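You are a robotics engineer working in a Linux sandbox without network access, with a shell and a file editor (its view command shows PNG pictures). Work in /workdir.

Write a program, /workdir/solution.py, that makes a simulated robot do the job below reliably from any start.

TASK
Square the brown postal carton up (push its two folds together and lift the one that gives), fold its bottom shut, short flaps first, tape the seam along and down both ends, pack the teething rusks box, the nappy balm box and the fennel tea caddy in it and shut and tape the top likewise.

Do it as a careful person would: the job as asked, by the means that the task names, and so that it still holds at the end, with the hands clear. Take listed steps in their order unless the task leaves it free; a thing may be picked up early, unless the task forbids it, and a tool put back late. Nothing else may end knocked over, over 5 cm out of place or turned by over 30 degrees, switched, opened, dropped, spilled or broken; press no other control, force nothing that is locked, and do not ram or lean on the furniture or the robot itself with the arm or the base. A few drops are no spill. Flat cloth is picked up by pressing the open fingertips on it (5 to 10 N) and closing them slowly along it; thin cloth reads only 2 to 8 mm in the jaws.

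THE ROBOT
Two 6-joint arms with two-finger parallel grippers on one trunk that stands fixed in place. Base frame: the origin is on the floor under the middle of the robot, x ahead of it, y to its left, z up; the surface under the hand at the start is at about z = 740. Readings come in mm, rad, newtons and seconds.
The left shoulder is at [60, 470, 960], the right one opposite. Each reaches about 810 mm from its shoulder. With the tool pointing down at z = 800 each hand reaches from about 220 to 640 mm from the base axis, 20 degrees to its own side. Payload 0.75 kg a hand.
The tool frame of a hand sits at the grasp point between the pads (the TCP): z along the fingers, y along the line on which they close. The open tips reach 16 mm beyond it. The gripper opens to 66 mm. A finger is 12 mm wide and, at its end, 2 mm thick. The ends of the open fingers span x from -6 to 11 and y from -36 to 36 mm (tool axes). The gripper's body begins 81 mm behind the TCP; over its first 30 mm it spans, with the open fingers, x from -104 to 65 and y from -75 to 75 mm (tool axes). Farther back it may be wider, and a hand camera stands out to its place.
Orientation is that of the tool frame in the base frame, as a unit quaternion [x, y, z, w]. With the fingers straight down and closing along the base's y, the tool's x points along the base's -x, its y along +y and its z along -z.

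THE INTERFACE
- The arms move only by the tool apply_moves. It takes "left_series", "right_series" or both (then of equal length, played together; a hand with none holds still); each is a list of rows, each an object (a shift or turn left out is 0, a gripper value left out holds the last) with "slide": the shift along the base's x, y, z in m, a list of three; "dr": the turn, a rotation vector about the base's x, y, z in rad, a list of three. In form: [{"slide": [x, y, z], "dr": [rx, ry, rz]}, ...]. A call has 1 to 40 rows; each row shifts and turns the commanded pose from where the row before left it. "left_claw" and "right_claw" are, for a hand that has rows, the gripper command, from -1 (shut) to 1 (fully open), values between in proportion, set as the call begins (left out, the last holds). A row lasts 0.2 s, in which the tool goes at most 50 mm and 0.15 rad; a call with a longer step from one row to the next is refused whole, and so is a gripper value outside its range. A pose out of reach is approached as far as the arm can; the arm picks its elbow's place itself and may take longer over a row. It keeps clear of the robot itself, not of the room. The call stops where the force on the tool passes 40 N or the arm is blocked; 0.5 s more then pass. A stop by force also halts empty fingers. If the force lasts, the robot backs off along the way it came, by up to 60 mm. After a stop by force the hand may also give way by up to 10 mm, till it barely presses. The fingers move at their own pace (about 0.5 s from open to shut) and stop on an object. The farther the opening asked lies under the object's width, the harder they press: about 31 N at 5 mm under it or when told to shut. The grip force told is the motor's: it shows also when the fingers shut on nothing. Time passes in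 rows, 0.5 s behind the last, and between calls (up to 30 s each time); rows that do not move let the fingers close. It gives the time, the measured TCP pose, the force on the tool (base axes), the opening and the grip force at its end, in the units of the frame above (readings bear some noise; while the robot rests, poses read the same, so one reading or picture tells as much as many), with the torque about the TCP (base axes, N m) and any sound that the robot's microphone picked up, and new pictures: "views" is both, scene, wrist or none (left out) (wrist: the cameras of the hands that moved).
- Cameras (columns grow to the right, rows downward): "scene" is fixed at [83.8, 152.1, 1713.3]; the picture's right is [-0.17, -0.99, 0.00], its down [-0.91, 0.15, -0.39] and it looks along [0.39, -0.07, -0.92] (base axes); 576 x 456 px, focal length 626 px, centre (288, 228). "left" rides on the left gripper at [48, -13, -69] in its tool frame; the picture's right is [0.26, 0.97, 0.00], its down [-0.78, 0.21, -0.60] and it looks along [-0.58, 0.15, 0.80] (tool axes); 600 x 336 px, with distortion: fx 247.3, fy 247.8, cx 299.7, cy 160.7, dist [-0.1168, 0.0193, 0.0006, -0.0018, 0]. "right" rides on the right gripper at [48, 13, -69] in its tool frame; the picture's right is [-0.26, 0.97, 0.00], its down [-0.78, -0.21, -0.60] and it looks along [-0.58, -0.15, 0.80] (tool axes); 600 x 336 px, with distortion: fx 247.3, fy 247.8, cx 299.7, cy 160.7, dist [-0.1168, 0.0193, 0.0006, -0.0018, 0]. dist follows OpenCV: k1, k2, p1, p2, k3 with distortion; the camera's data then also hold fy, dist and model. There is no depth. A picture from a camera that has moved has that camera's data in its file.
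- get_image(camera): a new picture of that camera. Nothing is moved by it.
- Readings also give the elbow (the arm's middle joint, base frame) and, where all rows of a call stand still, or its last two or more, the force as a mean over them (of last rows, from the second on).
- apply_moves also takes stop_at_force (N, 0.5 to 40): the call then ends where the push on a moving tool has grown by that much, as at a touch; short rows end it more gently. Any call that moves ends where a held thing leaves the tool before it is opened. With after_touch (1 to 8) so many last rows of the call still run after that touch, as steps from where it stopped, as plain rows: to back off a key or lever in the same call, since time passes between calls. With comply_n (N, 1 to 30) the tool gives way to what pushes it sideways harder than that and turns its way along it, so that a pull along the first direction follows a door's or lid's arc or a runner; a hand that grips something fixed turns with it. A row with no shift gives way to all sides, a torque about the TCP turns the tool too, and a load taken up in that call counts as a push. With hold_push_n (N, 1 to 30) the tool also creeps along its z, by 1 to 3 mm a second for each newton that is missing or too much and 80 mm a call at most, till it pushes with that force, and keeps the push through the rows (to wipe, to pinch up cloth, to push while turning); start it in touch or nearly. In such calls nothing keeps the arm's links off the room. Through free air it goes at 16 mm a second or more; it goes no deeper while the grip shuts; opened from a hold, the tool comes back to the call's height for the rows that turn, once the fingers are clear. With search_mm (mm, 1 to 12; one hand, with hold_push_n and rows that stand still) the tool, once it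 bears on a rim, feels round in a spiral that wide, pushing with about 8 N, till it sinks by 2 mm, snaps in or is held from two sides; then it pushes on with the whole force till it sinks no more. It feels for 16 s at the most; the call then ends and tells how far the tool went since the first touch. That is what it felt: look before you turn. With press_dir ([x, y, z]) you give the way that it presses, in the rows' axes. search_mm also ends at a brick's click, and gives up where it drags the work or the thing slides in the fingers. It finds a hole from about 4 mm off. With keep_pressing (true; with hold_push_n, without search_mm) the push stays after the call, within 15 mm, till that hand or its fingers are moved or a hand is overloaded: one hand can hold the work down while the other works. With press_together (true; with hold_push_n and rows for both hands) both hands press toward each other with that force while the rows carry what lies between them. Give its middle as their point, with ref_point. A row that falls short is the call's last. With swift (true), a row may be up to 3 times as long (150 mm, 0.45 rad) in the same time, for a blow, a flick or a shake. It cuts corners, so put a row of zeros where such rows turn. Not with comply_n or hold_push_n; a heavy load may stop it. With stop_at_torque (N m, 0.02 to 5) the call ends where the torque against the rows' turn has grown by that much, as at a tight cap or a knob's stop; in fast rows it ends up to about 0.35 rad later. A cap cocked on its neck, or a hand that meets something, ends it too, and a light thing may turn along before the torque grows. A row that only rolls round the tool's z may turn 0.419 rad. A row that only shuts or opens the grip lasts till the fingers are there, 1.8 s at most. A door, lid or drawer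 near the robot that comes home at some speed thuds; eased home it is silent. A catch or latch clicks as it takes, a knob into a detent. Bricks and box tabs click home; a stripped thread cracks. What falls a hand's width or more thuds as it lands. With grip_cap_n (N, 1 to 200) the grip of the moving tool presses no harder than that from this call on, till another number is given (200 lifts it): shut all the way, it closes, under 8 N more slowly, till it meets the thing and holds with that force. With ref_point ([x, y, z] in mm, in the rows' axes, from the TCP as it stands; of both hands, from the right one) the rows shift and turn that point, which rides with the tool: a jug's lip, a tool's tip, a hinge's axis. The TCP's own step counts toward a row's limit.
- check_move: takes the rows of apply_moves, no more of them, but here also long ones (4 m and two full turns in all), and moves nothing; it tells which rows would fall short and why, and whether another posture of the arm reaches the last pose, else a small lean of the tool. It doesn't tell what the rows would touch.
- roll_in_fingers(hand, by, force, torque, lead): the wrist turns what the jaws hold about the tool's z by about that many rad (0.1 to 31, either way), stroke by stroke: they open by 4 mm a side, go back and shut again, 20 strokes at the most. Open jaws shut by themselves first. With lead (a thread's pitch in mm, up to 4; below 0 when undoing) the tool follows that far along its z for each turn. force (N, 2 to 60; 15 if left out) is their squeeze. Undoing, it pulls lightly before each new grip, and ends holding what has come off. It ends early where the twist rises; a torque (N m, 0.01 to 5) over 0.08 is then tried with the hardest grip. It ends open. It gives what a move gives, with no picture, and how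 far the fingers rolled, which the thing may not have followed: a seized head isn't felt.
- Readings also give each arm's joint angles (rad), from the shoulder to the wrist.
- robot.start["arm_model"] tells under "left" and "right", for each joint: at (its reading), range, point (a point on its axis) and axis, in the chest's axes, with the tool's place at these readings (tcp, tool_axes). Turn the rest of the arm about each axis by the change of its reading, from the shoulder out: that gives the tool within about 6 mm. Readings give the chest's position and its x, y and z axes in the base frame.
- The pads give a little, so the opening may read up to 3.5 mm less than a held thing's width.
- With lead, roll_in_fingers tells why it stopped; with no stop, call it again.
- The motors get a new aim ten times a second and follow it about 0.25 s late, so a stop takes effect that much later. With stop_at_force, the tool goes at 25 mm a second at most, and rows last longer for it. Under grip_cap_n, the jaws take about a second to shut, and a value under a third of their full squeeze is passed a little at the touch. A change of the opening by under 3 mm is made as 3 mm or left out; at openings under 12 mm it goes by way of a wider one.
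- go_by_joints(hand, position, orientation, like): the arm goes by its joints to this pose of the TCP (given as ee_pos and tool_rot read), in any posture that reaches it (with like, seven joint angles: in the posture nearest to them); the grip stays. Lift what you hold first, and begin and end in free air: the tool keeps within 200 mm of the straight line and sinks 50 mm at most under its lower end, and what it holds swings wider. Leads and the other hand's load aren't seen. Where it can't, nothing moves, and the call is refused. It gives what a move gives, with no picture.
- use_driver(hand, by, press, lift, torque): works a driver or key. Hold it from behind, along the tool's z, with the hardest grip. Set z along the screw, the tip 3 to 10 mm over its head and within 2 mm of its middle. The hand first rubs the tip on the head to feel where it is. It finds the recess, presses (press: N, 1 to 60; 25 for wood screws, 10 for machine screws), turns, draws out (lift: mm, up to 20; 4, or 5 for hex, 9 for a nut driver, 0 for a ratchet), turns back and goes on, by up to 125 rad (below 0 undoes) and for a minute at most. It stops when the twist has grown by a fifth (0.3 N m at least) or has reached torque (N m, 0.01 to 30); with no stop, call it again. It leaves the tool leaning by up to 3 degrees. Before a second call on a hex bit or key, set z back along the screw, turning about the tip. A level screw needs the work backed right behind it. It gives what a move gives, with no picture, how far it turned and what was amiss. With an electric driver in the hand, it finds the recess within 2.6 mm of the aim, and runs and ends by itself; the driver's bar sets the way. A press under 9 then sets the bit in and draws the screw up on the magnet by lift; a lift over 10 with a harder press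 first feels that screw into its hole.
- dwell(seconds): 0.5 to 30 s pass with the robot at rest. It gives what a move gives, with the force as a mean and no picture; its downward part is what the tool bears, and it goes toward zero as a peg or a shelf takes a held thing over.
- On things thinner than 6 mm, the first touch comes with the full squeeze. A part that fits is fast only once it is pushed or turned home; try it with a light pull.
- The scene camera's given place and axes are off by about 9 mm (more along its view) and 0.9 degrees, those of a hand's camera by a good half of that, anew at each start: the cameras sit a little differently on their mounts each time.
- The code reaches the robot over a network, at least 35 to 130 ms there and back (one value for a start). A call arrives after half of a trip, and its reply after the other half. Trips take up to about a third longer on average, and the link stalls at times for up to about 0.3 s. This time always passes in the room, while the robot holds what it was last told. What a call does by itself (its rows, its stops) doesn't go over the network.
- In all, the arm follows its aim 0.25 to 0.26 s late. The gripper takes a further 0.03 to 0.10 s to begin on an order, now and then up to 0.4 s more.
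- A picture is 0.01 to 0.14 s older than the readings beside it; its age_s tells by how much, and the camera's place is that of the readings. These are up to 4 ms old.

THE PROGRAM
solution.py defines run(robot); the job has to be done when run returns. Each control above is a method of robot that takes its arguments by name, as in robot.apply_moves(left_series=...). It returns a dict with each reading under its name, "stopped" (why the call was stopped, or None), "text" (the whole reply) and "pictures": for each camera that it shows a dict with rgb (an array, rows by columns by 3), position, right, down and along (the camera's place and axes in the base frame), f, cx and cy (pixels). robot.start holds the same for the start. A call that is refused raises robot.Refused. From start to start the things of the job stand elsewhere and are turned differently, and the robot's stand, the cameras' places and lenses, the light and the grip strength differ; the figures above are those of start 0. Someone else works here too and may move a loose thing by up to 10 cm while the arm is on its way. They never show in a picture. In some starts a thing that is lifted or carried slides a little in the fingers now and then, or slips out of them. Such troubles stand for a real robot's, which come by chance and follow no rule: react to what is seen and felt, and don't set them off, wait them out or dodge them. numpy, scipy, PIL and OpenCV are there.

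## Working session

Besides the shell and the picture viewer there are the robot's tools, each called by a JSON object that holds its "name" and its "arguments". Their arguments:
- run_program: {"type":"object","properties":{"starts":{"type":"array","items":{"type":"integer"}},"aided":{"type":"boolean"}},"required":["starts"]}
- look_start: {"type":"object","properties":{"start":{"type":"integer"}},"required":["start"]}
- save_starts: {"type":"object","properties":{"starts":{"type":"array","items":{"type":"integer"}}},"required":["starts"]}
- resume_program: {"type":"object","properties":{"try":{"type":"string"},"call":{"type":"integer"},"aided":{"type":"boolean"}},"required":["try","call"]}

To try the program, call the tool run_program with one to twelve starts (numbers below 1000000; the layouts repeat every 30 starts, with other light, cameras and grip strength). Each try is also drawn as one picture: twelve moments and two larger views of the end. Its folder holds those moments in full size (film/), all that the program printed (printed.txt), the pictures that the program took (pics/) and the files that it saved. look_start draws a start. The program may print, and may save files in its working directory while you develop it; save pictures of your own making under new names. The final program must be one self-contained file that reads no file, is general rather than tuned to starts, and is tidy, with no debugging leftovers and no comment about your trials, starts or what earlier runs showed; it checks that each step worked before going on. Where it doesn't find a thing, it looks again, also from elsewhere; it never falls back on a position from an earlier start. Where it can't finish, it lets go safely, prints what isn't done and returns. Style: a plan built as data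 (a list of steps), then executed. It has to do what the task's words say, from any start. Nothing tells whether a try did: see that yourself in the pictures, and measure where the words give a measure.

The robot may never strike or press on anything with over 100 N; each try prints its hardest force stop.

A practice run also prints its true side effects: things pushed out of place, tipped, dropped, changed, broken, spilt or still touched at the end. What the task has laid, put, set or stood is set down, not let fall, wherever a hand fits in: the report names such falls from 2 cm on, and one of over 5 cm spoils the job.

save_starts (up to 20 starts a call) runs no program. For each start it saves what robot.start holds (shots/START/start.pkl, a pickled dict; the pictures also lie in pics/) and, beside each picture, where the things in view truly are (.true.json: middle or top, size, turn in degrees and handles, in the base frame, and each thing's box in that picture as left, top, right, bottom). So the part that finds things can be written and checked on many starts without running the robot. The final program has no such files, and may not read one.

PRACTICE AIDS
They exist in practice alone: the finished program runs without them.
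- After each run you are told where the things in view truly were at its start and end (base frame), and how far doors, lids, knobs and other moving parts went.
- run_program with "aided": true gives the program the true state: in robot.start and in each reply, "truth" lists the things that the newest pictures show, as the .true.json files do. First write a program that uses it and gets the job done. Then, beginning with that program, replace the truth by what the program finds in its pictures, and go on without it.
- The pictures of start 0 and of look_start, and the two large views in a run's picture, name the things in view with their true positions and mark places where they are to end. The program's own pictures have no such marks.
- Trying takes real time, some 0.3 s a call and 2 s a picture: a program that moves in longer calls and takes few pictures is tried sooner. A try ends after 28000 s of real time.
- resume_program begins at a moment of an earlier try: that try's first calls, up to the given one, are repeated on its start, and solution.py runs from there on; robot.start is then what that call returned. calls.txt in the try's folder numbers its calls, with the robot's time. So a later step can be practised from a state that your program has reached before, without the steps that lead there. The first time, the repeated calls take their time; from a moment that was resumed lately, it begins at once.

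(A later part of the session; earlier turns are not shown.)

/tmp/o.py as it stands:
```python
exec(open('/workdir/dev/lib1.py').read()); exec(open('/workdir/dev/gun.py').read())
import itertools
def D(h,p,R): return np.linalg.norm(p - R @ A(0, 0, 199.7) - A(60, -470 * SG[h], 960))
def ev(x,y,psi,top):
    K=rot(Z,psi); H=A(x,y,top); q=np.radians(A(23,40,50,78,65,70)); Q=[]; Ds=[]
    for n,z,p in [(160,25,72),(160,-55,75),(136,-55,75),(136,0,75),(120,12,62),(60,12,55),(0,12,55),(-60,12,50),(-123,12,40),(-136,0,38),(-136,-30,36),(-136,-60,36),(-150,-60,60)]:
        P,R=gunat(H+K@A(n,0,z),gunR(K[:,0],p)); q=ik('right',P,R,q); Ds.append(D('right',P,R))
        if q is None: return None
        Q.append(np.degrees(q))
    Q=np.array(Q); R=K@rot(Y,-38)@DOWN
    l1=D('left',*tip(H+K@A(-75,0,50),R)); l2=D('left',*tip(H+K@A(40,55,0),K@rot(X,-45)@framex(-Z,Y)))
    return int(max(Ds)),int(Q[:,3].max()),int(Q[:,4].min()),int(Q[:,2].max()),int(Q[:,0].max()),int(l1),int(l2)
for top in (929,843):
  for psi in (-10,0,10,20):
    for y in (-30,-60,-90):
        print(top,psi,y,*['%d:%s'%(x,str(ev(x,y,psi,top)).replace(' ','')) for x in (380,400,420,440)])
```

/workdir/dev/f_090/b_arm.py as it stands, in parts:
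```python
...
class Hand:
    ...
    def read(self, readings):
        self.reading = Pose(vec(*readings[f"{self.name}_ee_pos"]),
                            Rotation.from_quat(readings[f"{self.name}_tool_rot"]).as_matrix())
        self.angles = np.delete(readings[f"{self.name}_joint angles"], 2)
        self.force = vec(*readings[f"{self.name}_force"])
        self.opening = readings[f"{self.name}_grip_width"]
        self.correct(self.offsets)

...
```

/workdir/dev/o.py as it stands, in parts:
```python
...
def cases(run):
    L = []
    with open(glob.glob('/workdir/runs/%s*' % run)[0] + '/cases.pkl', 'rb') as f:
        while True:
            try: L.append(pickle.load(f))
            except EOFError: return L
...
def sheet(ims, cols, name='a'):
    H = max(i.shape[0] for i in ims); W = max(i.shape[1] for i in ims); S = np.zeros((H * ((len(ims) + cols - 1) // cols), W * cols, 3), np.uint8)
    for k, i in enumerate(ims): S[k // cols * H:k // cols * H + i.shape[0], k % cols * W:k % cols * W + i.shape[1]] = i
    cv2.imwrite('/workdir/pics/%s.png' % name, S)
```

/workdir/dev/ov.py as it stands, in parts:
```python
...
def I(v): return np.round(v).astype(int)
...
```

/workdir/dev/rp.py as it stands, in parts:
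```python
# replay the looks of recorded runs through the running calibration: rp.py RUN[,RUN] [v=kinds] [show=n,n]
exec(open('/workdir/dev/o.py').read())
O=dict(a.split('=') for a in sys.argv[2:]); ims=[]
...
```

```bash
cd /workdir; awk '$1>=306 && $1<=440' runs/091_start90/moves.txt | cut -c1-120; cat dev/o.py | head -60
```

```text
306 l [417 242 995] e[-0.3 0.9 1.9] 0.2 F[-1 0 -5] w66.1
307 l [288 338 986] e[-1.5 -2.2 2.3] 0.1 F[6 -4 1] w66.1
309 l [484 372 922] e[0.9 1.8 0. ] 0.4 F[-9 0 -1] w66.1
311 l [487 350 846] e[-0.5 -1.2 -1.5] 0.5 F[1 0 5] w66.1
313 l [487 350 846] e[-0.5 -0.9 -1.4] 0.4 F[-2 0 1] w66.1
314 l [492 326 833] e[-0.1 -0.6 -0.9] 0.4 F[-7 3 2] w66.1
315 l [492 327 793] e[-0.1 0.4 0.7] 0.3 F[1 -1 4] w66.1
316 l [491 328 791] e[-0.5 0.5 -1.1] 0.3 F[0 0 4] w45.1
317 l [492 328 820] e[-0.3 0.6 -1.5] 0.5 F[1 0 -7] w45.1
318 l [353 234 993] e[-0.6 1.8 0.1] 0.3 F[8 -5 -1] w45.1
320 l [355 31 994] e[1.1 -0.7 0.6] 0.6 F[-7 10 -5] w45.1
321 l [352 31 844] e[-1.6 -0.7 -0.7] 0.7 F[0 -1 2] w45.1
322 l [345 33 813] e[14.2 1.6 12.2] 2.3 F[10 -8 4] w45.1
323 l [344 33 807] e[14. 1.1 14.4] 2.4 F[4 -1 14] w45.1
324 l [345 32 808] e[14.4 0.8 14.7] 2.5 F[2 -2 1] w58.4
325 l [332 33 956] e[1.7 1.2 1. ] 0.6 F[2 -2 -6] w58.1
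327 l [330 232 980] e[-0.4 0.1 1.5] 0.3 F[7 -6 0] w58.1
328 l [329 232 980] e[-1.2 0.4 1.6] 0.2 F[3 -3 -1] w66.1
329 l [290 340 983] e[0.4 0.1 -1. ] 0.3 F[7 -4 0] w66.1
331 l [306 355 892] e[0.5 0.3 -0.2] 0.7 F[0 -1 4] w66.1
333 l [309 335 818] e[-1.8 0.2 1.2] 0.4 F[1 -1 5] w66.1
335 l [316 312 913] e[-0.7 1.1 0.9] 0.3 F[0 -1 -6] w66.1
336 l [318 310 914] e[1. -0.7 2.3] 0.4 F[1 -1 -2] w66.1
337 l [293 339 984] e[2.5 -0.8 -0.3] 0.6 F[2 0 -5] w66.1
339 l [333 346 891] e[-0.4 0. -1.1] 0.4 F[0 0 4] w66.1
341 l [339 326 817] e[-0.6 -0.3 -0.1] 0.2 F[2 0 4] w66.1
343 l [339 326 817] e[-1.2 -0.5 -0.5] 0.1 F[0 1 4] w58.1
344 l [346 301 804] e[-0.3 -0.1 0. ] 0.3 F[-5 3 4] w57.7
345 l [346 300 762] e[0. -1.7 0.2] 0.3 F[1 0 5] w57.7
346 l [346 301 761] e[-0.4 -0.9 -1. ] 0.2 F[0 0 4] w39.2
347 l [347 301 791] e[0.7 -0.5 -0.5] 0.3 F[0 0 -9] w39.2
349 l [350 299 908] e[1.8 -1.2 2.1] 0.4 F[-3 2 -3] w0.0
349 r [413 -151 1004] e[-0.8 0.1 4.8] 0.5 F[6 5 -2] w40.2
350 l [350 299 908] e[1.9 -1.3 2.2] 0.4 F[0 -1 0] w39.9
350 r [413 -151 1005] e[-0.9 -0.2 6. ] 0.7 F[7 5 1] w40.2
351 l [348 308 1081] e[1.6 0.1 6.5] 1.2 F[-4 1 -5] w39.9
351 r [416 -168 1084] e[1.5 0.1 8.8] 1.1 F[-10 -6 -6] w40.2
352 l [348 308 1080] e[1.5 0.3 5.7] 1.2 F[2 0 4] w66.1
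352 r [417 -168 1083] e[2.5 -0.1 7.9] 1.1 F[1 0 4] w66.1
353 l [362 189 1043] e[1.6 -0.7 -1.1] 0.4 F[-8 7 -4] w66.1
353 r [360 -290 1046] e[0.1 0.4 2.1] 0.6 F[8 6 2] w66.1
369 l [362 188 1043] e[1.7 -2. -1.1] 0.2 F[-2 1 -2] w66.1
370 l [290 339 985] e[-0.5 -0.7 1.3] 0.5 F[6 -4 3] w66.1
372 l [333 403 891] e[-0.8 -0.5 -0.8] 0.4 F[1 -1 4] w66.1
374 l [334 381 818] e[0.5 -0. 0.6] 0.4 F[2 0 4] w66.1
376 l [333 380 816] e[-0.4 -0.6 -0.8] 0.1 F[2 -1 3] w58.1
377 l [338 356 804] e[0.9 0.3 -0.4] 0.1 F[-5 2 3] w58.1
378 l [336 355 762] e[-0.9 -0.2 -0.5] 0.4 F[2 1 4] w58.1
379 l [334 355 761] e[-2.5 -0.2 -1. ] 0.3 F[-2 0 2] w39.2
380 l [336 355 791] e[-1. -0.5 -1.1] 0.5 F[0 0 -9] w39.2
381 l [404 244 961] e[-0.8 -0.4 -1.7] 0.5 F[-7 5 -3] w39.2
383 l [401 36 962] e[-0.7 -0.8 -1.2] 0.3 F[-9 14 -5] w39.2
384 l [403 35 819] e[0.7 -1.2 3.9] 0.4 F[1 -2 6] w39.2
385 l [362 40 793] e[20.9 2.6 21.9] 3.1 F[8 -4 9] w39.2
386 l [343 39 764] e[2.5 1.7 1.1] 0.3 F[3 -3 4] w39.2
387 l [343 39 764] e[2.4 1.7 1.1] 0.3 F[-2 3 0] w52.1
388 l [341 39 924] e[1. 1.4 -0.6] 0.5 F[1 -1 -6] w52.1
390 l [341 236 948] e[1.1 -1.4 0.5] 0.6 F[7 -6 0] w52.1
391 l [339 237 948] e[-0.7 -0.5 0.3] 0.1 F[7 -6 1] w66.1
392 l [289 340 983] e[-0.8 0.2 -1.4] 0.3 F[7 -3 -1] w66.1
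394 l [424 357 925] e[0.5 1.6 0.6] 0.3 F[-7 3 0] w66.1
396 l [423 336 849] e[-1.3 0. 0.1] 0.4 F[2 -1 4] w66.1
398 l [424 337 848] e[-0.7 0.5 -1.4] 0.1 F[2 -1 2] w66.1
399 l [422 311 836] e[-1.3 -1. -0.2] 0.2 F[-6 4 2] w66.1
400 l [424 312 793] e[0.5 -0. -1. ] 0.3 F[1 -1 4] w66.1
401 l [424 313 792] e[0.1 0.2 -1.7] 0.3 F[0 0 4] w50.8
402 l [424 311 822] e[0.2 -0.9 -1.5] 0.5 F[1 0 -8] w50.8
403 l [362 295 995] e[1.1 1. -0.5] 0.3 F[6 -4 -3] w50.8
405 l [314 98 994] e[-1.5 -0.2 -0.8] 0.4 F[-7 10 -5] w50.8
406 l [325 103 855] e[9.3 4.4 8.5] 0.8 F[3 2 13] w51.8
407 l [315 97 801] e[-0.1 -1.6 -1.7] 0.7 F[3 -2 11] w47.6
408 l [316 97 796] e[0.6 -1.5 1.2] 1.1 F[4 2 12] w46.5
409 l [316 97 796] e[0.8 -1.4 1.3] 1.4 F[-1 1 0] w64.8
410 l [308 95 951] e[-7. -4. -5.6] 0.6 F[2 -3 -5] w64.8
412 l [314 298 979] e[-1.5 -1. -1.4] 0.5 F[7 -6 2] w64.8
413 l [315 300 978] e[-0.2 1. -1.7] 0.3 F[1 -1 -2] w39.5
413 r [360 -292 1049] e[-0.3 -1.8 4.8] 0.5 F[5 2 5] w39.9
414 l [329 202 986] e[0.9 -0. -0.1] 0.3 F[8 -5 2] w39.5
414 r [326 -98 987] e[0.3 1. 2.3] 0.5 F[1 1 4] w39.9
415 l [329 188 955] e[0.8 0.3 1.1] 0.2 F[1 0 4] w39.5
415 r [326 -84 952] e[-0.2 0.6 -0.7] 0.3 F[0 0 3] w39.9
419 l [321 163 901] e[-0.9 0.7 -1.8] 0.2 F[1 0 4] w39.5
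419 r [321 -67 901] e[-2.3 -0.8 -2. ] 0.5 F[-1 -2 2] w39.9
420 l [321 162 901] e[-0.7 -0.2 -1.7] 0.2 F[2 0 4] w2.4
420 r [321 -65 902] e[-1.8 1.1 -1.1] 0.1 F[-1 -2 4] w2.4
421 l [404 46 902] e[-2.3 -1.9 -0.9] 0.1 F[-10 7 -3] w2.4
421 r [309 -157 902] e[-0.3 1.2 -0.9] 0.4 F[7 9 -5] w2.4
422 l [403 46 902] e[-2.5 -2.2 -0.9] 0.1 F[3 -2 0] w40.2
422 r [309 -157 902] e[-0.4 1.1 -0.9] 0.4 F[0 1 0] w40.2
423 l [420 73 967] e[1.6 -0.2 -0.4] 0.6 F[2 -1 -4] w40.2
423 r [298 -185 968] e[0.5 0.1 1.2] 0.3 F[1 2 -6] w40.2
425 l [419 74 969] e[1.2 0.4 1.5] 0.3 F[4 -5 -3] w50.4
425 r [299 -185 969] e[1.6 -0.3 2. ] 0.2 F[1 0 -4] w50.4
426 l [213 10 980] e[-1.2 0.2 0.4] 0.2 F[1 -12 0] w50.4
426 r [504 -123 978] e[0.6 -0.2 -0.8] 0.2 F[-15 -7 -3] w50.4
430 l [233 0 906] e[0.5 -1.2 0.3] 0.4 F[-2 8 2] w50.4
430 r [489 -116 905] e[0.7 0.4 -0.1] 0.3 F[16 7 -2] w50.4
431 l [301 -36 841] e[-7.9 -1.2 -0.3] 0.8 F[-4 8 5] w50.4
431 r [417 -87 841] e[6. -6.3 0.3] 0.9 F[9 5 2] w50.4
432 r [438 -87 803] e[-4.4 8.2 14.9] 1.7 F[-9 2 20] w50.8
434 l [289 -26 888] e[-0.2 -0.8 -0.2] 0.4 F[3 -11 -4] w50.4
434 r [412 -81 855] e[-0.2 0. 2.3] 0.2 F[-2 -1 -5] w50.4
435 l [276 -18 969] e[0.3 1.2 0.1] 0.4 F[1 -2 -5] w50.4
435 r [427 -90 969] e[0. -1.5 -0.3] 0.4 F[-7 -5 -5] w50.4
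439 l [275 -19 972] e[-1. 0. 3.2] 0.4 F[1 -2 -4] w40.2
439 r [427 -88 974] e[-0.2 0.3 4.7] 0.3 F[-11 -8 -5] w40.2
440 l [428 78 987] e[-0.6 0.5 0.4] 0.4 F[-10 8 -3] w40.2
440 r [301 -194 984] e[-0.5 1.3 0.9] 0.5 F[8 6 2] w40.2
# offline replay of recorded looks
import glob, sys, os
CFG = dict(truth='', dump=0)
for f in sorted(glob.glob('/workdir/dev/f/*.py')) + ['/workdir/dev/ov.py']: exec(compile(open(f).read(), f, 'exec'))
Eyes.carton, Eyes.thing, Hand.aims, Eyes.colour_at = _carton, _thing, _aims, _col
if _held: Eyes.held_gun = _held
def cases(run):
    L = []
    with open(glob.glob('/workdir/runs/%s*' % run)[0] + '/cases.pkl', 'rb') as f:
        while True:
            try: L.append(pickle.load(f))
            except EOFError: return L
def eyes_of(c, **over):
    class R: start = c['readings']
    e = Eyes.__new__(Eyes); e.arms = Arms(R); e.__dict__.update(fancy(c['eyes'])); e.__dict__.update(over)
    e.picture = lambda cam: {**c['pics'][cam], 'rgb': cv2.imdecode(c['pics'][cam]['rgb'], 1)}
    return e
def draw(view, parts, err=None, sc=1., crop=None, text='', more=None):
    im = cv2.resize(view.rgb[..., ::-1], None, fx=sc, fy=sc, interpolation=cv2.INTER_CUBIC if sc > 1 else cv2.INTER_AREA); px = np.zeros((0, 2))
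    for P, colr in ((more, (0, 0, 255)), (parts, None)):
        if not P: continue
        ends, share, n, col = outline(view, P, err, 3)
        px = (view.project(points_on(P, ends, share), err) + .5) * sc - .5
        for p, e in zip(px, col): cv2.circle(im, tuple(np.round(p * 16).astype(int).tolist()), 8, colr or ((0, 255, 0) if e else (255, 255, 0)), -1, cv2.LINE_AA, 4)
    if crop:
        c = np.clip((px.max(0) + px.min(0)) / 2 if len(px) else 0 * view.size, vec(*crop) / 2, vec(*im.shape[1::-1]) - vec(*crop) / 2).astype(int); im = im[c[1] - crop[1] // 2:c[1] + crop[1] // 2, c[0] - crop[0] // 2:c[0] + crop[0] // 2].copy()
    cv2.putText(im, str(text), (3, 12), 0, .45, (0, 255, 255), 1); return im
def sheet(ims, cols, name='a'):
    H = max(i.shape[0] for i in ims); W = max(i.shape[1] for i in ims); S = np.zeros((H * ((len(ims) + cols - 1) // cols), W * cols, 3), np.uint8)
    for k, i in enumerate(ims): S[k // cols * H:k // cols * H + i.shape[0], k % cols * W:k % cols * W + i.shape[1]] = i
    cv2.imwrite('/workdir/pics/%s.png' % name, S)
```

```bash
cd /workdir; cat > /tmp/a.py <<'E'
exec(open('/workdir/dev/o.py').read())
L=cases('091_start90')
ims=[]
for c in L:
    if 319<=c['n']<=440 and c['kind'] in('colour','carton'):
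        T=c['T']
        print(c['n'],c['kind'],{k[:8]:(I(t['centre']).tolist(),round(t.get('yaw',0)),round(t.get('tilt',0))) for k,t in T.items() if any(w in k for w in('rusk','balm','caddy'))})
        if c['kind']=='colour':
            im=cv2.imdecode(c['pics']['left']['rgb'],1)[...,::-1].copy(); cv2.putText(im,str(c['n']),(3,14),0,.5,(0,255,255),1); ims.append(im)
        if c['n'] in (356,382,404,418):
            im=cv2.imdecode(c['pics']['scene']['rgb'],1)[...,::-1].copy(); im=cv2.resize(im[100:380,150:450],None,fx=1.2,fy=1.2); cv2.putText(im,str(c['n']),(3,14),0,.5,(0,255,255),1); ims.append(im)
sheet(ims,3)
E
python3 /tmp/a.py; for s in 72 73 74 75 76 77 78 79 87 88 89; do for k in 12 13 14; do c=$(grep -E "^===== $k pack" runs/091_start$s/log.txt | tail -1 | awk '{print $5}'); awk -v c=$c '$1>=c+16 && $1<=c+18' runs/091_start$s/moves.txt | sed 's/.*e\[/e[/; s/ w.*//' | tr '\n' '|'; echo; done; echo; done
```

```text
319 carton {'teething': ([353, 234, 959], -86, 1), 'nappy ba': ([319, 297, 761], -76, 0), 'fennel t': ([405, 312, 780], -80, 0)}
326 colour {'teething': ([346, 33, 781], -90, 7), 'nappy ba': ([319, 297, 761], -76, 0)}
356 carton {'teething': ([346, 33, 781], -90, 7), 'nappy ba': ([337, 345, 767], -83, 7), 'fennel t': ([423, 312, 780], -77, 0)}
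359 carton {'teething': ([346, 33, 781], -90, 7), 'nappy ba': ([337, 345, 767], -83, 7), 'fennel t': ([423, 312, 780], -77, 0)}
362 carton {'teething': ([346, 33, 781], -90, 7), 'nappy ba': ([337, 345, 767], -83, 7), 'fennel t': ([423, 312, 780], -77, 0)}
365 carton {'teething': ([346, 33, 781], -90, 7), 'nappy ba': ([337, 345, 767], -83, 7), 'fennel t': ([423, 312, 780], -77, 0)}
368 carton {'teething': ([346, 33, 781], -90, 7), 'nappy ba': ([337, 345, 767], -83, 7), 'fennel t': ([423, 312, 780], -77, 0)}
382 carton {'teething': ([346, 33, 781], -90, 7), 'nappy ba': ([415, 239, 966], -33, 7), 'fennel t': ([423, 312, 780], -77, 0)}
389 colour {'teething': ([275, 37, 782], -90, 0), 'nappy ba': ([354, 42, 764], 0, 3)}
404 carton {'teething': ([275, 37, 782], -90, 0), 'nappy ba': ([354, 42, 764], 0, 3), 'fennel t': ([362, 294, 982], -77, 0)}
411 colour {'teething': ([272, 17, 782], -90, 0), 'nappy ba': ([356, 37, 764], 2, 3), 'fennel t': ([330, 89, 772], -80, 86)}
418 carton {'teething': ([272, 17, 782], -90, 0), 'nappy ba': ([356, 37, 764], 2, 3), 'fennel t': ([330, 89, 772], -80, 86)}
424 carton {'teething': ([298, -64, 782], -115, 0), 'nappy ba': ([383, -81, 764], -23, 3), 'fennel t': ([382, -23, 771], -105, 86)}
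429 carton {'teething': ([298, -64, 782], -115, 0), 'nappy ba': ([383, -81, 764], -23, 3), 'fennel t': ([382, -23, 771], -105, 86)}
438 carton {'teething': ([307, -62, 782], -115, 0), 'nappy ba': ([391, -80, 764], -23, 3), 'fennel t': ([390, -22, 771], -105, 86)}
e[-1.1 -0.2 0.9] 0.6 F[2 -2 2]|e[2.1 1.8 -2.6] 0.8 F[10 -13 -6]|e[1.5 0.8 0.9] 0.5 F[2 -1 6]|
e[-1.4 -0.1 -2.3] 0.2 F[2 -1 1]|e[-0.5 0.5 1.8] 0.2 F[-7 4 3]|e[1. -2.5 0.3] 0.4 F[1 0 5]|
e[-1.2 1.7 1.5] 0.4 F[0 -2 3]|e[0.8 0.2 1. ] 0.3 F[2 -2 3]|e[0.8 0.3 0.1] 0.3 F[1 -1 4]|

e[-0.9 0.4 0.6] 0.1 F[1 -1 2]|e[1.1 -0.1 -1.5] 0.8 F[8 -11 -6]|e[1. 0. 1.5] 0.4 F[1 1 3]|
e[-1.4 0.7 -0.3] 0.4 F[-1 -1 3]|e[3.8 2.5 -1. ] 0.6 F[8 -12 -7]|e[2.9 2.8 0.8] 0.4 F[-3 6 5]|
e[0.6 0.7 0.7] 0.5 F[1 0 3]|e[0. -0.1 0.2] 0.4 F[1 0 3]|e[0. 0.2 3.1] 0.3 F[0 0 8]|

e[-0.8 1. 0.7] 0.1 F[1 -1 4]|e[2.1 2.3 -1.4] 0.3 F[7 -10 -6]|e[1.8 2.5 -0.2] 0.3 F[0 -1 3]|
e[-0.2 1.3 -0.4] 0.2 F[0 -1 3]|e[3.1 2.7 -0.4] 0.7 F[7 -11 -5]|e[2.7 2.6 0.7] 0.7 F[0 2 4]|
e[-1.1 0.2 0.8] 0.3 F[0 -1 3]|e[0.8 0.9 0.2] 0.1 F[0 -1 3]|e[0.4 1.1 -0.1] 0.2 F[0 1 5]|

e[0.7 0. 0.8] 0.1 F[0 -1 2]|e[0.4 0.9 -2.5] 0.3 F[8 -11 -6]|e[0.5 0.1 0.9] 0.5 F[1 -1 4]|
e[1. -0.8 0.7] 0.3 F[1 -2 2]|e[4.5 1.6 1.5] 0.6 F[7 -11 -4]|e[2. 1. 3.9] 0.3 F[-1 4 10]|
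e[0.2 -0.3 0. ] 0.2 F[0 0 2]|e[0.3 0.5 -0.1] 0.2 F[0 -1 3]|e[0.4 0.4 1.1] 0.3 F[1 0 5]|

e[1.4 -0.8 -0.4] 0.3 F[-1 0 2]|e[-0.1 -0.2 -1.5] 0.4 F[8 -11 -6]|e[0.8 -0.3 1.5] 0.5 F[2 -1 4]|
e[-0.9 0.5 -1.2] 0.2 F[0 1 3]|e[-0.4 -0.5 0.4] 0.2 F[-8 3 6]|e[0.2 -1.4 0.6] 0.6 F[-2 2 8]|
e[-1.8 0.2 -0.7] 0.4 F[0 -1 2]|e[1.1 0.3 0.4] 0.3 F[1 -2 3]|e[1.5 -0. 3.4] 0.5 F[0 0 6]|

e[-0.6 -0.4 -0.4] 0.6 F[0 2 1]|e[1.6 2.2 -2.2] 0.6 F[7 -11 -7]|e[2.2 1.3 4.5] 0.7 F[-2 4 10]|
e[-2.1 -1. -1.1] 0.3 F[0 -2 3]|e[3.1 2.4 -2.2] 0.3 F[8 -12 -5]|e[3.1 2. 2.6] 0.4 F[-2 2 9]|
e[-1. -1. 1.7] 0.4 F[1 -1 2]|e[-0.3 0.9 0. ] 0.2 F[1 -1 2]|e[-0.1 0.8 2.1] 0.3 F[-2 3 7]|

e[-2.7 -0.7 -0.4] 0.6 F[0 -1 2]|e[1.9 2.2 -1.6] 0.6 F[7 -11 -6]|e[3. 0.9 3.8] 0.4 F[1 0 9]|
e[-2.2 -1.1 -0.1] 0.5 F[0 -2 3]|e[3.5 2.3 -1.3] 0.8 F[8 -12 -6]|e[2.5 1.8 2.2] 0.4 F[-1 4 6]|
e[-1.7 0.1 0.5] 0.1 F[1 -1 3]|e[0.6 1.1 -1.6] 0.3 F[1 -2 2]|e[2.1 1.1 2.4] 0.5 F[4 -4 10]|

e[-1.2 1.6 -1.4] 0.2 F[2 -1 3]|e[0.2 1.4 -2.3] 0.2 F[8 -9 -5]|e[0.8 -0. 1.2] 0.3 F[0 1 7]|
e[-1.9 -0.6 0.5] 0.2 F[1 -1 3]|e[2. 2.6 0.2] 0.7 F[6 -12 -6]|e[0.9 3.8 2.8] 0.7 F[-2 4 7]|
e[-2.2 2.2 -1.3] 0.1 F[0 1 2]|e[-0.1 -1.7 0.9] 0.2 F[0 0 3]|e[0.2 -1.6 0.7] 0.2 F[1 -1 3]|

e[-2.4 0.3 -0.1] 0.7 F[0 -1 2]|e[1.5 1.8 -2.2] 0.5 F[7 -11 -6]|e[2.5 0.9 2.2] 0.4 F[1 -1 6]|
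e[-0.2 -1. -0.6] 0.2 F[1 -2 3]|e[2.6 1.3 -0.1] 0.5 F[7 -12 -7]|e[2.1 1.2 3.4] 0.6 F[1 0 6]|
e[-0.6 0.7 1. ] 0.4 F[0 1 2]|e[-0. 0.6 -0.6] 0.1 F[1 -1 3]|e[1.9 0.7 4.2] 0.4 F[1 -2 8]|

e[-1. -0.5 1.5] 0.4 F[1 -1 3]|e[0. 2. -2.6] 0.3 F[8 -11 -6]|e[0.4 1.4 -0. ] 0.5 F[1 0 4]|
e[-1.1 0.3 -2.6] 0.5 F[1 -3 2]|e[2.8 2.2 1.2] 0.7 F[9 -12 -5]|e[2.1 2. 2. ] 0.5 F[0 1 3]|
e[-1.1 -0.1 0.2] 0.4 F[0 -2 3]|e[0.3 0.8 -0.2] 0.3 F[-1 1 2]|e[1.7 1.1 4. ] 0.5 F[0 -1 9]|

e[-0.7 -0.2 2. ] 0.3 F[1 -2 2]|e[1.6 1.6 -3. ] 0.7 F[9 -12 -5]|e[1.5 0. -0. ] 0.5 F[3 -3 6]|
e[-0.1 0.2 2. ] 0.2 F[2 -2 3]|e[2.9 0.6 -0.1] 0.9 F[8 -13 -6]|e[2.6 0.4 6. ] 0.8 F[-6 9 12]|
e[-1.2 -0. 1.2] 0.1 F[3 -3 3]|e[-0.6 -1. 2.2] 0.3 F[2 -4 3]|e[-0.5 -1.2 2.9] 0.4 F[1 -3 2]|
```

View /workdir/pics/a.png

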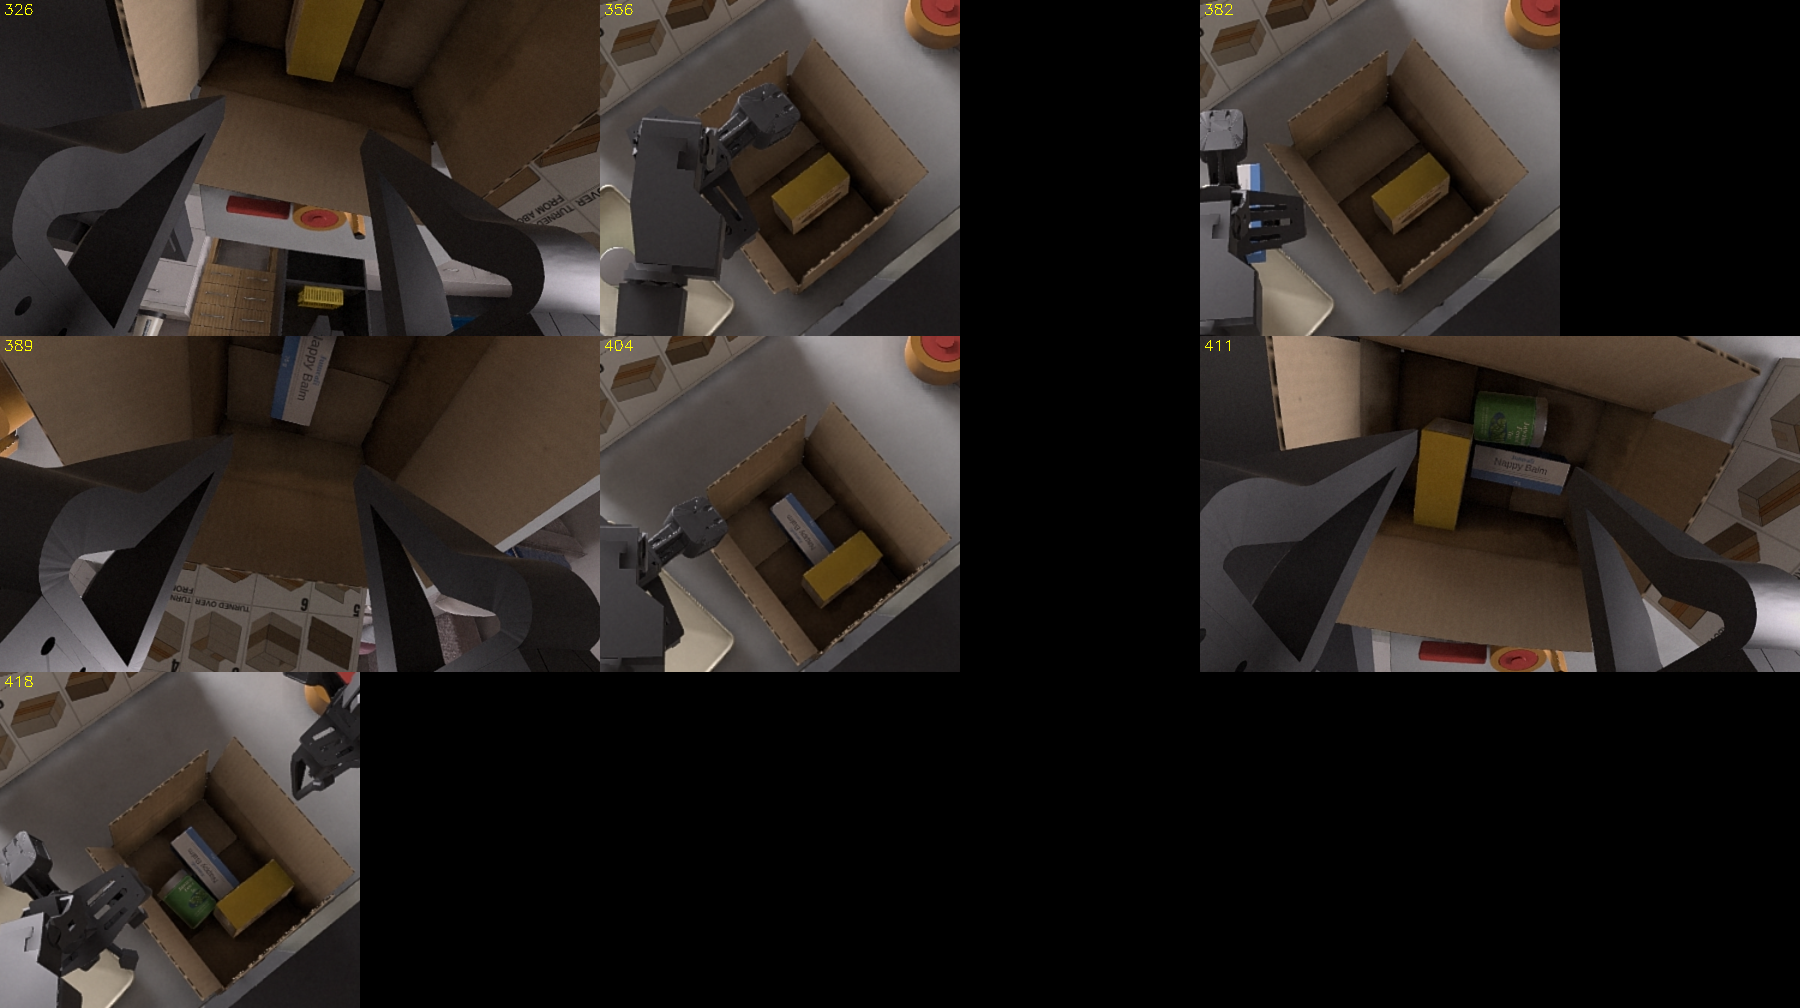

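```bash
cd /workdir; cat dev/f/e_eyes.py; sed -n 1,200p dev/f/d_models.py
```

```text
# ---------------------------------------------------------------- looking

# What the robot learns about itself from its pictures, with how far each number may be off at first: the scene
# camera's error, and for each hand its joints' offsets and its camera's error in the tool's axes.
SCENE = slice(0, 6)
JOINTS = {"left": slice(6, 12), "right": slice(18, 24)}
MOUNT = {"left": slice(12, 18), "right": slice(24, 30)}
FIRST_DOUBT = np.r_[0.8, 0.8, 0.8, 9, 9, 15, [0.6, 0.5, 0.5, 1.5, 1.5, 1.5, 0.4, 0.4, 0.4, 1, 1, 1] * 2]
# How far a camera may be off beyond that in any one picture.
SCENE_DOUBT, HAND_DOUBT = np.repeat([0.03, 0.4], 3), np.repeat([0.25, 0.8], 3)

Model = namedtuple("Model", "parts guess sigma handicap", defaults=[0])


class Eyes:
    """The three cameras, and what is known of how they and the arms truly sit."""

    def __init__(self, robot, arms):
        self.robot, self.arms = robot, arms
        self.whites = {}
        self.errors, self.cov = np.zeros(30), np.diag(FIRST_DOUBT ** 2)

    def picture(self, camera):
        return self.robot.get_image(camera=camera)["pictures"][camera]

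    def calibrate(self):
        """From over the table: each hand camera's mount by its open fingers, and each camera's tint by the table."""
        self.whites["scene"] = View(self.picture("scene")).white
        for name, hand in self.arms.hands.items():
            view = View(self.picture(name))
            self.whites[name] = view.white
            view.into(inverted(hand.reading), ZERO)
            view.blind = place(fingers(hand.opening, 31, 60, 2, "robot"), *BASE[:2])
            tips = place(fingers(hand.opening, 0, 35), *BASE[:2])
            self.errors[MOUNT[name]] = fit({0: view}, lambda x: tips, np.zeros(6), np.diag([0.1] * 3 + [36] * 3)).x

    def view(self, camera):
        """A new picture. Its `links` tell how its camera's error hangs on the robot's errors."""
        view = View(self.picture(camera), self.whites[camera])
        view.blind = [part for name, hand in self.arms.hands.items() if name != camera for part in arm_parts(hand)]
        view.links = np.zeros((6, 30))
        if camera in HANDS:
            hand = self.arms.hands[camera]
            view.into(inverted(hand.reading), ZERO)
            view.correct(self.errors[MOUNT[camera]])
            view.into(hand.pose, hand.pose.position)
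            view.blind += place(fingers(hand.opening, -1, 80, 1.5, "robot"), *hand.pose[:2])
            jacobian = forward(camera, hand.joints).jacobian
            view.links[:, JOINTS[camera]] = np.r_[jacobian[3:], np.radians(1000 * jacobian[:3])]
            view.links[:, MOUNT[camera]] = np.kron(np.eye(2), hand.pose.axes)
            view.doubt = HAND_DOUBT
        else:
            view.correct(self.errors[SCENE])
            view.links[:, SCENE] = np.eye(6)
            view.doubt = SCENE_DOUBT
        return view

    def locate(self, views, models, finalists=1):
        """Fits the models to the first view and the best few to all views, and learns from where the cameras turn out
        to be with the best one. Gives that model's index and parameters, which the cameras' errors follow, or None."""
        count = len(models[0].guess)
        places = {count + 6 * k: view for k, view in enumerate(views)}
        links = np.vstack([np.zeros((count, 30))] + [view.links for view in views])
        guesses = [np.r_[model.guess, np.zeros(6 * len(views))] for model in models]
        covs = [links @ self.cov @ links.T + np.diag(np.hstack([model.sigma] + [view.doubt for view in views]) ** 2)
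                for model in models]
        fits = [fit({count: views[0]}, model.parts, *prior) for model, *prior in zip(models, guesses, covs)]

        def merit(index):
            return fits[index].score - models[index].handicap

        best = sorted(range(len(models)), key=merit)[-finalists:]
        for index in best if views[1:] else ():
            found = fits[index]
            for k in list(places)[1:]:
                found = fit({k: places[k]}, models[index].parts, found.x, found.cov)
            fits[index] = fit(places, models[index].parts, guesses[index], covs[index], found.x)
        index = max(best, key=merit)
        found, guess, cov = fits[index], guesses[index], covs[index]
        if np.sort(found.found)[len(views) // 2] < 0.5:
            return None
        gain = self.cov @ links.T @ np.linalg.pinv(cov)
        self.errors = self.errors + gain @ (found.x - guess)
        self.cov = mix(self.cov - gain @ (cov - found.cov) @ gain.T, np.diag(FIRST_DOUBT ** 2), 0.004)
        for name, hand in self.arms.hands.items():
            hand.correct(np.radians(self.errors[JOINTS[name]]))
        return index, found.x

    def carton(self, expected, cameras):
        """The carton, taken to be about as in one of the expected states, or shifted from there."""
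        def model(carton):
            flat, lying = carton.opening < 6, carton.stance == "lying"
            return Model(lambda x: Carton(carton.stance, *x[:8]).parts(), carton[1:],
                         [15, 15, 4, 0.5 if flat else 6 if lying else 2] + [0 if lying else 8] * 4,
                         0 if carton == expected[0] else 2 if carton in expected else 5)

        views = [self.view(camera) for camera in ("scene", *cameras)]
        guesses = [*expected, *(search(views[0], carton, "kraft", 160, range(-35, 36, 7)) for carton in expected)]
        found = self.locate(views, [model(carton) for carton in guesses], len(expected))
        check(found, "the carton isn't to be seen as expected")
        return Carton(guesses[found[0]].stance, *found[1][:8])

    def thing(self, camera, thing, reach):
        """A thing that is about where it is given, or up to `reach` from there; None if it isn't seen."""
        view = self.view(camera)
        rough = search(view, thing, thing.colour, reach, range(-thing.period // 2, thing.period // 2 + 1, 10))
        found = self.locate([view], [Model(lambda x: Thing(*thing[:-3], *x[:3]).parts(), guess[-3:],
                                           [8, 8, 6 if thing.period else 0]) for guess in (thing, rough)])
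        if found:
            x, y, yaw = found[1][:3]
            return thing._replace(x=x, y=y, yaw=thing.yaw + wrap(yaw - thing.yaw, thing.period or 360))

    def held_gun(self, carton, slip):
        """The gun in the right hand, the carton under it, and the gun's `slip`: its turn and shift in the fingers."""
        hand = self.arms.right.pose

        def gun(x):
            axes = from_rotvec(np.radians(x[9:12])) @ hand.axes @ GUN_GRIP.axes.T @ from_rotvec(np.radians(x[3:6]))
            return Pose(hand.position + x[12:15] + axes @ (x[6:9] - GUN_GRIP.position), axes)

        def shut(x):
            return Carton(carton.stance, *x[:3], carton.opening, 89.5, 89.5, 92, 92)

        def parts(x):
            return place(GUN.solids, *gun(x)[:2]) + shut(x).parts()

        models = [Model(parts, np.r_[carton[1:4], slip + [0, 0, turn, 0, 0, 0]], [3, 3, 1, 1, 1, 4, 3, 0.7, 2])
                  for turn in range(-18, 19, 6)]
        models.append(Model(parts, np.r_[carton[1:4], slip], [3, 3, 1, 2, 6, 6, 10, 1, 8], 4))
        found = self.locate([self.view(camera) for camera in ("right", "scene", "left")], models)
        check(found, "the tape gun isn't to be seen in the hand")
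        return gun(found[1]), shut(found[1]), found[1][3:9]

    def colour_at(self, camera, colour, *groups):
        """For each group of points: how like the colour the picture is at those that it shows."""
        view, likes = self.view(camera), []
        for points in groups:
            depth = np.linalg.norm(points - view.eye, axis=1)
            pixels = view.project(points)
            seen = view.inside(pixels) & (cast(view.blind, view.eye, (points - view.eye) / depth[:, None])[0] > depth)
            likes.append(np.where(seen, view.read(view.likeness(colour), pixels), np.nan))
        return likes
# ---------------------------------------------------------------- what the things look like

def fingers(opening, first, last, margin=0.0, colour="dark"):
    """Both fingers in the tool's axes, from `first` to `last` mm behind their tips."""
    def section(side, back):
        inner, outer = opening / 2 - 0.15 + 0.06 * back, opening / 2 + 1.25 + 0.4 * back
        return rectangle((-1.4 - 0.28 * back - margin, 8.5 + 0.217 * back + margin),
                         (side * (inner - margin), side * (outer + margin)))
    return [Solid(section(side, last), 16 - last, 16 - first, colour, section(side, first)) for side in (1, -1)]


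# Half the carton's length and width between the middles of its walls, half its walls' heights, and its flaps' length.
LONG, WIDE, LONG_WALL, SHORT_WALL, FLAP = 121.75, 86.75, 50.5, 47.0, 86.0
LONG_PANELS = (block((-120, 120), (-LONG_WALL, LONG_WALL), (0, 3.5), "kraft"),
               block((-119, 119), (0, FLAP), (-1.75, 1.75), "kraft"), LONG_WALL)
SHORT_PANELS = (block((-85, 85), (-SHORT_WALL, SHORT_WALL), (0, 3.5), "kraft"),
                block((-82, 82), (0, FLAP), (-1.75, 1.75), "kraft"), SHORT_WALL)


# For each way that the carton rests: the height of its middle (lying: of its lower wall), its axes, and the angles of
# the flaps at the end that isn't being worked on.
STANCES = {
    "lying": (3.8, np.eye(3), (0, 0, 0, 0)),
    "inverted": (136.5, rot(X, 90), (0, 0, 0, 0)),
    "on end": (123.5, rot(Y, -90) @ rot(X, 90), (90, 90, 92, 92)),
    "upright": (52.25, rot(X, 90), (90, 90, 92, 92)),
}


class Carton(namedtuple("Carton", "stance x y yaw opening left right near far", defaults=[89, 0, 0, 0, 0])):
    """`opening` is the angle between the walls (2 flat, 90 square). The last four are the angles by which the long
    (left, right) and the short (near, far) flaps of the end that is being worked on are folded in."""

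    def frame(self):
        """At the middle: x along a long wall, y along the folds, z across."""
        height, tilt, _ = STANCES[self.stance]
        axes = rot(Z, self.yaw) @ tilt
        rise = 85 * axes @ vec(cosd(self.opening), 0, sind(self.opening)) if self.stance == "lying" else 0
        return Pose(vec(self.x, self.y, TABLE + height) + rise, axes)

    def site(self):
        """The frame to work in. Lying: on the table under the lower wall. Standing: x along the seam, y to its left,
        z up from the hinges of the upper short flaps."""
        if self.stance == "lying":
            return Pose(vec(self.x, self.y, TABLE), rot(Z, self.yaw))
        return within(self.frame(), Pose(SHORT_WALL * Y, rot(X, -90)))

    def is_near(self, x, y, yaw, distance, angle):
        return np.hypot(self.x - x, self.y - y) < distance and abs(wrap(self.yaw - yaw)) < angle

    def parts(self):
        middle, axes, _ = self.frame()
        slant = vec(cosd(self.opening), 0, sind(self.opening))
        across = np.cross(Y, slant)
        walls = ((LONG_PANELS, -85 * slant, -Z), (LONG_PANELS, 85 * slant, Z),
                 (SHORT_PANELS, -120 * X, -across), (SHORT_PANELS, 120 * X, across))
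        parts = []
        for ((wall, flap, height), centre, out), *angles in zip(walls, STANCES[self.stance][2], self[-4:]):
            parts.append(Part(middle + axes @ centre, axes @ axes_zy(out, Y), wall))
            for end, angle in zip((-Y, Y), angles):
                turned = axes_zy(out * cosd(angle) + end * sind(angle), end * cosd(angle) - out * sind(angle))
                parts.append(Part(middle + axes @ (centre + 1.75 * out + height * end), axes @ turned, flap))
        return parts


class Thing(namedtuple("Thing", "name solids colour level period x y yaw", defaults=[0, 0, 0])):
    """Something to pick up. It is found by `colour`, has its origin at the height `level`, and looks the same
    again after a turn by `period` (0: by any angle)."""

    def site(self):
        return Pose(vec(self.x, self.y, self.level), rot(Z, self.yaw))

    def parts(self):
        return place(self.solids, *self.site()[:2])


RUSKS = Thing("teething rusks box", [block((-52.5, 52.5), (-23, 23), (0, 69.5)),
                                     block((-52.5, 52.5), (-23, 23), (69.5, 70), "yellow")],
              "yellow", 744, 180, yaw=-90)
BALM = Thing("nappy balm box", [block((-55, 55), (-20, 20), (0, 32), "blue"),
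                                block((-55, 55), (-20, -8), (32, 34), "blue"),
                                block((-55, 55), (-8, 20), (32, 34))], "blue", 744, 180, yaw=-90)
CADDY = Thing("fennel tea caddy", [drum(0, 0, 26.5, (0, 66), "green"),
                                   drum(0, 0, 26.5, (66, 72))], "green", 744, 0, yaw=-90)

# The tape gun's axes: x from the handle to the nose, y from the roller's side to the roll's, z along the roll.
GUN = Thing("tape gun", [bar((-153.5, -24.3), (-28.2, -7.6), (-16.5, 16.5), 5, "red"),
                         drum(34, 9.4, 53, (-23.9, 24.3), "orange"), drum(34, 9.4, 36.5, (-24.2, 24.6), "red"),
                         drum(141.5, -51, 11.8, (-25, 23.2), "dark"),
                         Solid([(-32, -31), (65, -39), (70, 25), (-32, 25)], -28.5, -26, ""),
                         Solid([(65, -39), (146, -56), (151, -42), (70, 25)], -28.5, -26, "")], "red", 769, 360)
GUN_GRIP = Pose(vec(-44, -17.5, 2), rot(Y, -12) @ DOWN)

HAND_BODY = [block((-38, 26), (-80, 80), (-112, -76), "robot"), block((-40, 32), (-42, 42), (-235, -105), "robot"),
             block((20, 74), (-30, 30), (-104, -66), "robot"), block((-110, -35), (-28, 28), (-165, -82), "robot")]
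ARM_LINK = block((-45, 45), (-45, 45), (-40, 340), "robot")


def arm_parts(hand):
    """Rough, generous shapes of an arm: what lies behind them can't be seen."""
    arm = forward(hand.name, hand.joints)
    parts = place(HAND_BODY + fingers(hand.opening, -2, 92, 4, "robot"), arm.position, arm.axes)
    for first, last in ((shoulder(hand.name), arm.elbow), (arm.elbow, arm.wrist)):
        parts.append(Part(first, axes_zy(last - first, np.cross(Z, last - first)), ARM_LINK))
    return parts
```

```bash
cd /workdir; for d in runs/09[01]_start*; do c=$(grep -E "^===== 7 " $d/log.txt | head -1 | awk '{print $5}'); [ -n "$c" ] && awk -v c=$c '$1==c+7' $d/moves.txt | sed 's/.*e\[/e[/; s/ w.*//' | tr '\n' '|'; grep -A1 -E "^===== (8|19) " $d/log.txt | grep carton | sed 's/.*\(inverted\|upright\)//; s/ 0\..s//' | tr '\n' '|'; echo; done; grep -h -A1 -E "^===== 16" runs/09[01]_start*/log.txt >/dev/null; for d in runs/09[01]_start*; do grep -B1 -E "^===== 17" $d/log.txt | grep carton; done
```

```text
e[-29.7 152.3 117.3] 41.9 F[1 -1 5]|e[18.2 -105.6 72.5] 24.0 F[0 0 4]| [388 -71 10 92 90 90 96 96] err [-2.6 0.2 0.9] [0 -3 -8 -4 -5]| [388 -72 12 89 90 90 90 96] err [-1.5 0.6 1.1] [1 -6 -4 2 -4]| [389 -71 13 88 90 90 90 96] err [-0. 0.1 0.9] [0 -8 -7 2 -4]|
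e[-0.1 3.3 -1.6] 0.5 F[-4 5 8]|e[-2.1 -0.8 -1.7] 1.5 F[5 4 13]| [386 -72 11 91 91 91 98 96] err [0.6 0.7 -0.1] [0 -4 -5 -6 -4]| [388 -70 13 90 90 90 90 96] err [-0.2 1. -0.3] [0 -4 -4 2 -4]|
e[0.4 2.7 -0.8] 1.0 F[-3 3 10]|e[-1.9 -0. -1.6] 1.4 F[4 3 14]| [382 -69 11 92 90 90 96 97] err [3.7 -1.4 -0. ] [0 -2 -1 -4 -5]| [381 -67 12 88 90 90 90 96] err [5.2 -0.2 0. ] [0 -1 -1 2 -4]|
e[1.9 3.5 -1.8] 0.7 F[-5 4 8]|e[-1.2 0. -0.7] 1.0 F[4 4 14]| [387 -70 11 92 90 90 97 94] err [2.4 0.3 -0.2] [-1 -2 -3 -5 -2]| [386 -68 13 88 90 90 90 94] err [1.9 0.7 -0.5] [0 -1 -1 2 -2]|
e[0.8 4.2 -2.1] 0.8 F[-3 4 6]|e[-2.1 -0.6 -2.2] 1.5 F[4 2 12]| [384 -70 10 92 90 90 96 95] err [2.3 2. -0. ] [0 0 -3 -4 -3]| [385 -71 12 88 90 90 90 93] err [1.4 2.9 0.5] [0 -4 0 2 -1]|
e[0.8 2.7 -0.8] 0.8 F[-5 6 9]|e[-1.3 -1.1 -1.5] 1.0 F[1 1 13]| [379 -73 10 92 90 90 98 96] err [6.7 0.8 0.6] [0 -2 -9 -6 -4]| [380 -69 11 88 90 90 90 96] err [7.2 1.3 0.7] [0 -8 -2 2 -4]|
e[0.7 2.3 -1.5] 0.7 F[0 0 10]|e[-0.8 -0.1 -1.6] 1.2 F[4 2 14]| [384 -66 11 92 90 90 96 97] err [-0. 1.6 -0.3] [0 1 -3 -4 -5]| [385 -66 13 88 90 90 90 97] err [-0. 0.9 0. ] [1 -4 0 2 -5]|
e[-0.6 3.2 -2.6] 0.9 F[-4 5 8]|e[-0.6 -1.4 -1.7] 0.6 F[5 3 14]| [383 -63 11 92 90 90 96 96] err [3.1 -7.1 0.3] [0 -1 -5 -4 -4]| [381 -63 13 88 90 90 90 96] err [3.1 -5.2 -0.2] [0 -5 -1 2 -4]|
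e[0.4 4.1 -1.8] 0.7 F[-1 2 9]|e[-1.7 -0.6 -1.3] 0.9 F[0 0 13]| [393 -66 11 92 90 90 97 97] err [-7.2 -1.9 0.1] [0 -1 -3 -5 -5]| [394 -66 12 88 90 90 90 95] err [-6.8 0.2 0.1] [0 -4 -2 2 -3]|
e[0.7 1.9 -1.2] 1.1 F[-5 6 9]|e[-2.1 0. -1.2] 0.6 F[0 0 13]| [387 -67 11 91 90 91 100 95] err [-0.5 -5.9 -0.4] [0 -3 -5 -8 -3]| [388 -62 14 89 90 90 90 96] err [-0.8 -4.3 -0.4] [0 -5 -2 2 -4]|
e[0.2 4.6 -1.8] 0.9 F[-2 4 7]|e[-1.9 -1.5 -1.4] 0.5 F[0 2 13]| [384 -69 11 92 90 90 96 96] err [0.4 0.2 0.1] [0 -2 -3 -4 -4]| [386 -69 12 88 90 90 90 96] err [-0.3 1.9 0.1] [0 -3 -2 2 -4]|
e[1. 3.2 -2.6] 0.7 F[-4 4 7]|e[-3.9 0.2 -1.8] 1.2 F[-2 1 12]| [389 -70 11 92 90 90 96 95] err [-2.5 0.2 -0.4] [-1 -3 -4 -4 -3]| [388 -69 12 88 90 90 90 96] err [-3.1 0.7 0.2] [0 -2 -1 2 -4]|
e[0.4 2. -0.8] 0.8 F[-3 4 7]|e[-1.8 -0.5 -1.7] 1.1 F[2 2 12]| [383 -74 11 92 90 90 96 95] err [6.2 -1.2 0.2] [-1 -1 -4 -4 -3]| [381 -67 13 88 90 90 90 96] err [7.4 -0. 0.2] [0 -5 -1 2 -4]|
e[0.1 3. -1.7] 1.1 F[-4 6 7]|e[-2.8 1.6 -1.5] 1.3 F[0 0 14]| [389 -68 11 92 90 90 98 96] err [-5.2 -1.1 -0. ] [0 -3 -9 -6 -4]| [390 -69 13 88 90 90 90 95] err [-3.8 -0.6 0.2] [1 -6 -5 2 -4]|
e[1. 3.2 -1.1] 0.8 F[-4 6 8]|e[-1.1 -1.1 -1.1] 0.9 F[5 2 17]| [385 -67 10 92 90 90 96 95] err [1.3 -0.4 0.6] [0 -2 -2 -4 -3]| [384 -68 12 88 90 90 90 96] err [2.7 1.8 0.1] [0 -1 -1 2 -5]|
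e[-0.3 1.3 -2.2] 0.4 F[-1 2 9]|e[-2.2 0.1 -1.2] 1.2 F[2 2 13]| [386 -70 11 92 90 90 96 96] err [-1.1 1. -0.4] [0 -1 -5 -4 -4]| [385 -70 13 88 90 90 90 96] err [0.1 1.3 0. ] [0 -4 -1 2 -4]|
e[-0.1 2.6 -1.6] 0.9 F[-4 5 7]|e[-3. -0.5 -1.7] 1.4 F[5 3 14]| [383 -70 11 92 90 90 96 96] err [0.3 -0.2 0. ] [-1 -3 -6 -4 -5]| [379 -7 32 88 -7 -5 92 80] err [28.9 -40.8 0. ] [1 92 93 0 12]|
547 carton 3 upright [362 -58 -26 89 -23 -24 55 96] err [-1.8 1. 0.8] [0 0 0 0 -1] 0.8s
396 carton 3 upright [362 -56 -25 90 -23 -24 55 96] err [-2. -0.6 -0.3] [0 0 -1 1 -1] 1.1s
396 carton 3 upright [356 -54 -25 88 -24 -25 55 96] err [3.5 -1.4 0.1] [0 1 0 0 -1] 1.1s
401 carton 3 upright [362 -57 -26 88 -21 -24 56 94] err [0.5 -0.3 -0.1] [0 1 -1 1 -1] 1.0s
398 carton 3 upright [364 -60 -27 88 -17 -23 57 94] err [-0. 1.9 0.5] [0 0 -1 1 -1] 1.0s
406 carton 3 upright [356 -57 -25 88 -25 -24 56 96] err [6.1 0.8 0.5] [0 1 0 0 -1] 0.9s
395 carton 3 upright [361 -56 -26 88 -25 -24 55 97] err [-1.7 0.3 -0.1] [0 1 0 0 -2] 0.8s
399 carton 3 upright [359 -50 -26 88 -24 -24 54 96] err [2.2 -6. -0.2] [0 1 1 -1 -1] 0.9s
402 carton 3 upright [370 -53 -25 88 -30 -25 54 96] err [-8.1 -1.4 0.2] [0 1 0 0 -1] 0.9s
414 carton 3 upright [361 -51 -25 89 -24 -25 55 96] err [-1.7 -6.4 -0.1] [0 1 0 0 -2] 0.8s
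408 carton 3 upright [356 -60 -27 88 -22 -23 55 96] err [-1.7 -0.4 0.3] [0 0 0 0 -1] 0.9s
402 carton 3 upright [364 -58 -26 88 -23 -24 55 96] err [-4.1 -0.7 0. ] [0 1 0 0 -1] 1.0s
400 carton 3 upright [358 -53 -25 88 -23 -24 57 96] err [5.9 -1.6 0.4] [0 0 0 0 -1] 0.9s
397 carton 3 upright [366 -56 -26 89 -30 -24 55 96] err [-4.7 -1.2 0. ] [0 0 -1 0 -1] 0.9s
397 carton 3 upright [359 -55 -26 88 -29 -24 54 97] err [1.4 -0.1 0.4] [0 1 0 0 -1] 0.9s
397 carton 3 upright [362 -56 -25 88 -21 -24 55 97] err [-1.1 -0.2 0. ] [0 0 0 0 -2] 0.9s
438 carton 3 upright [366 -54 -25 88 -24 -24 54 80] err [0.3 -1.7 -0.1] [0 1 -1 0 18] 0.8s
```

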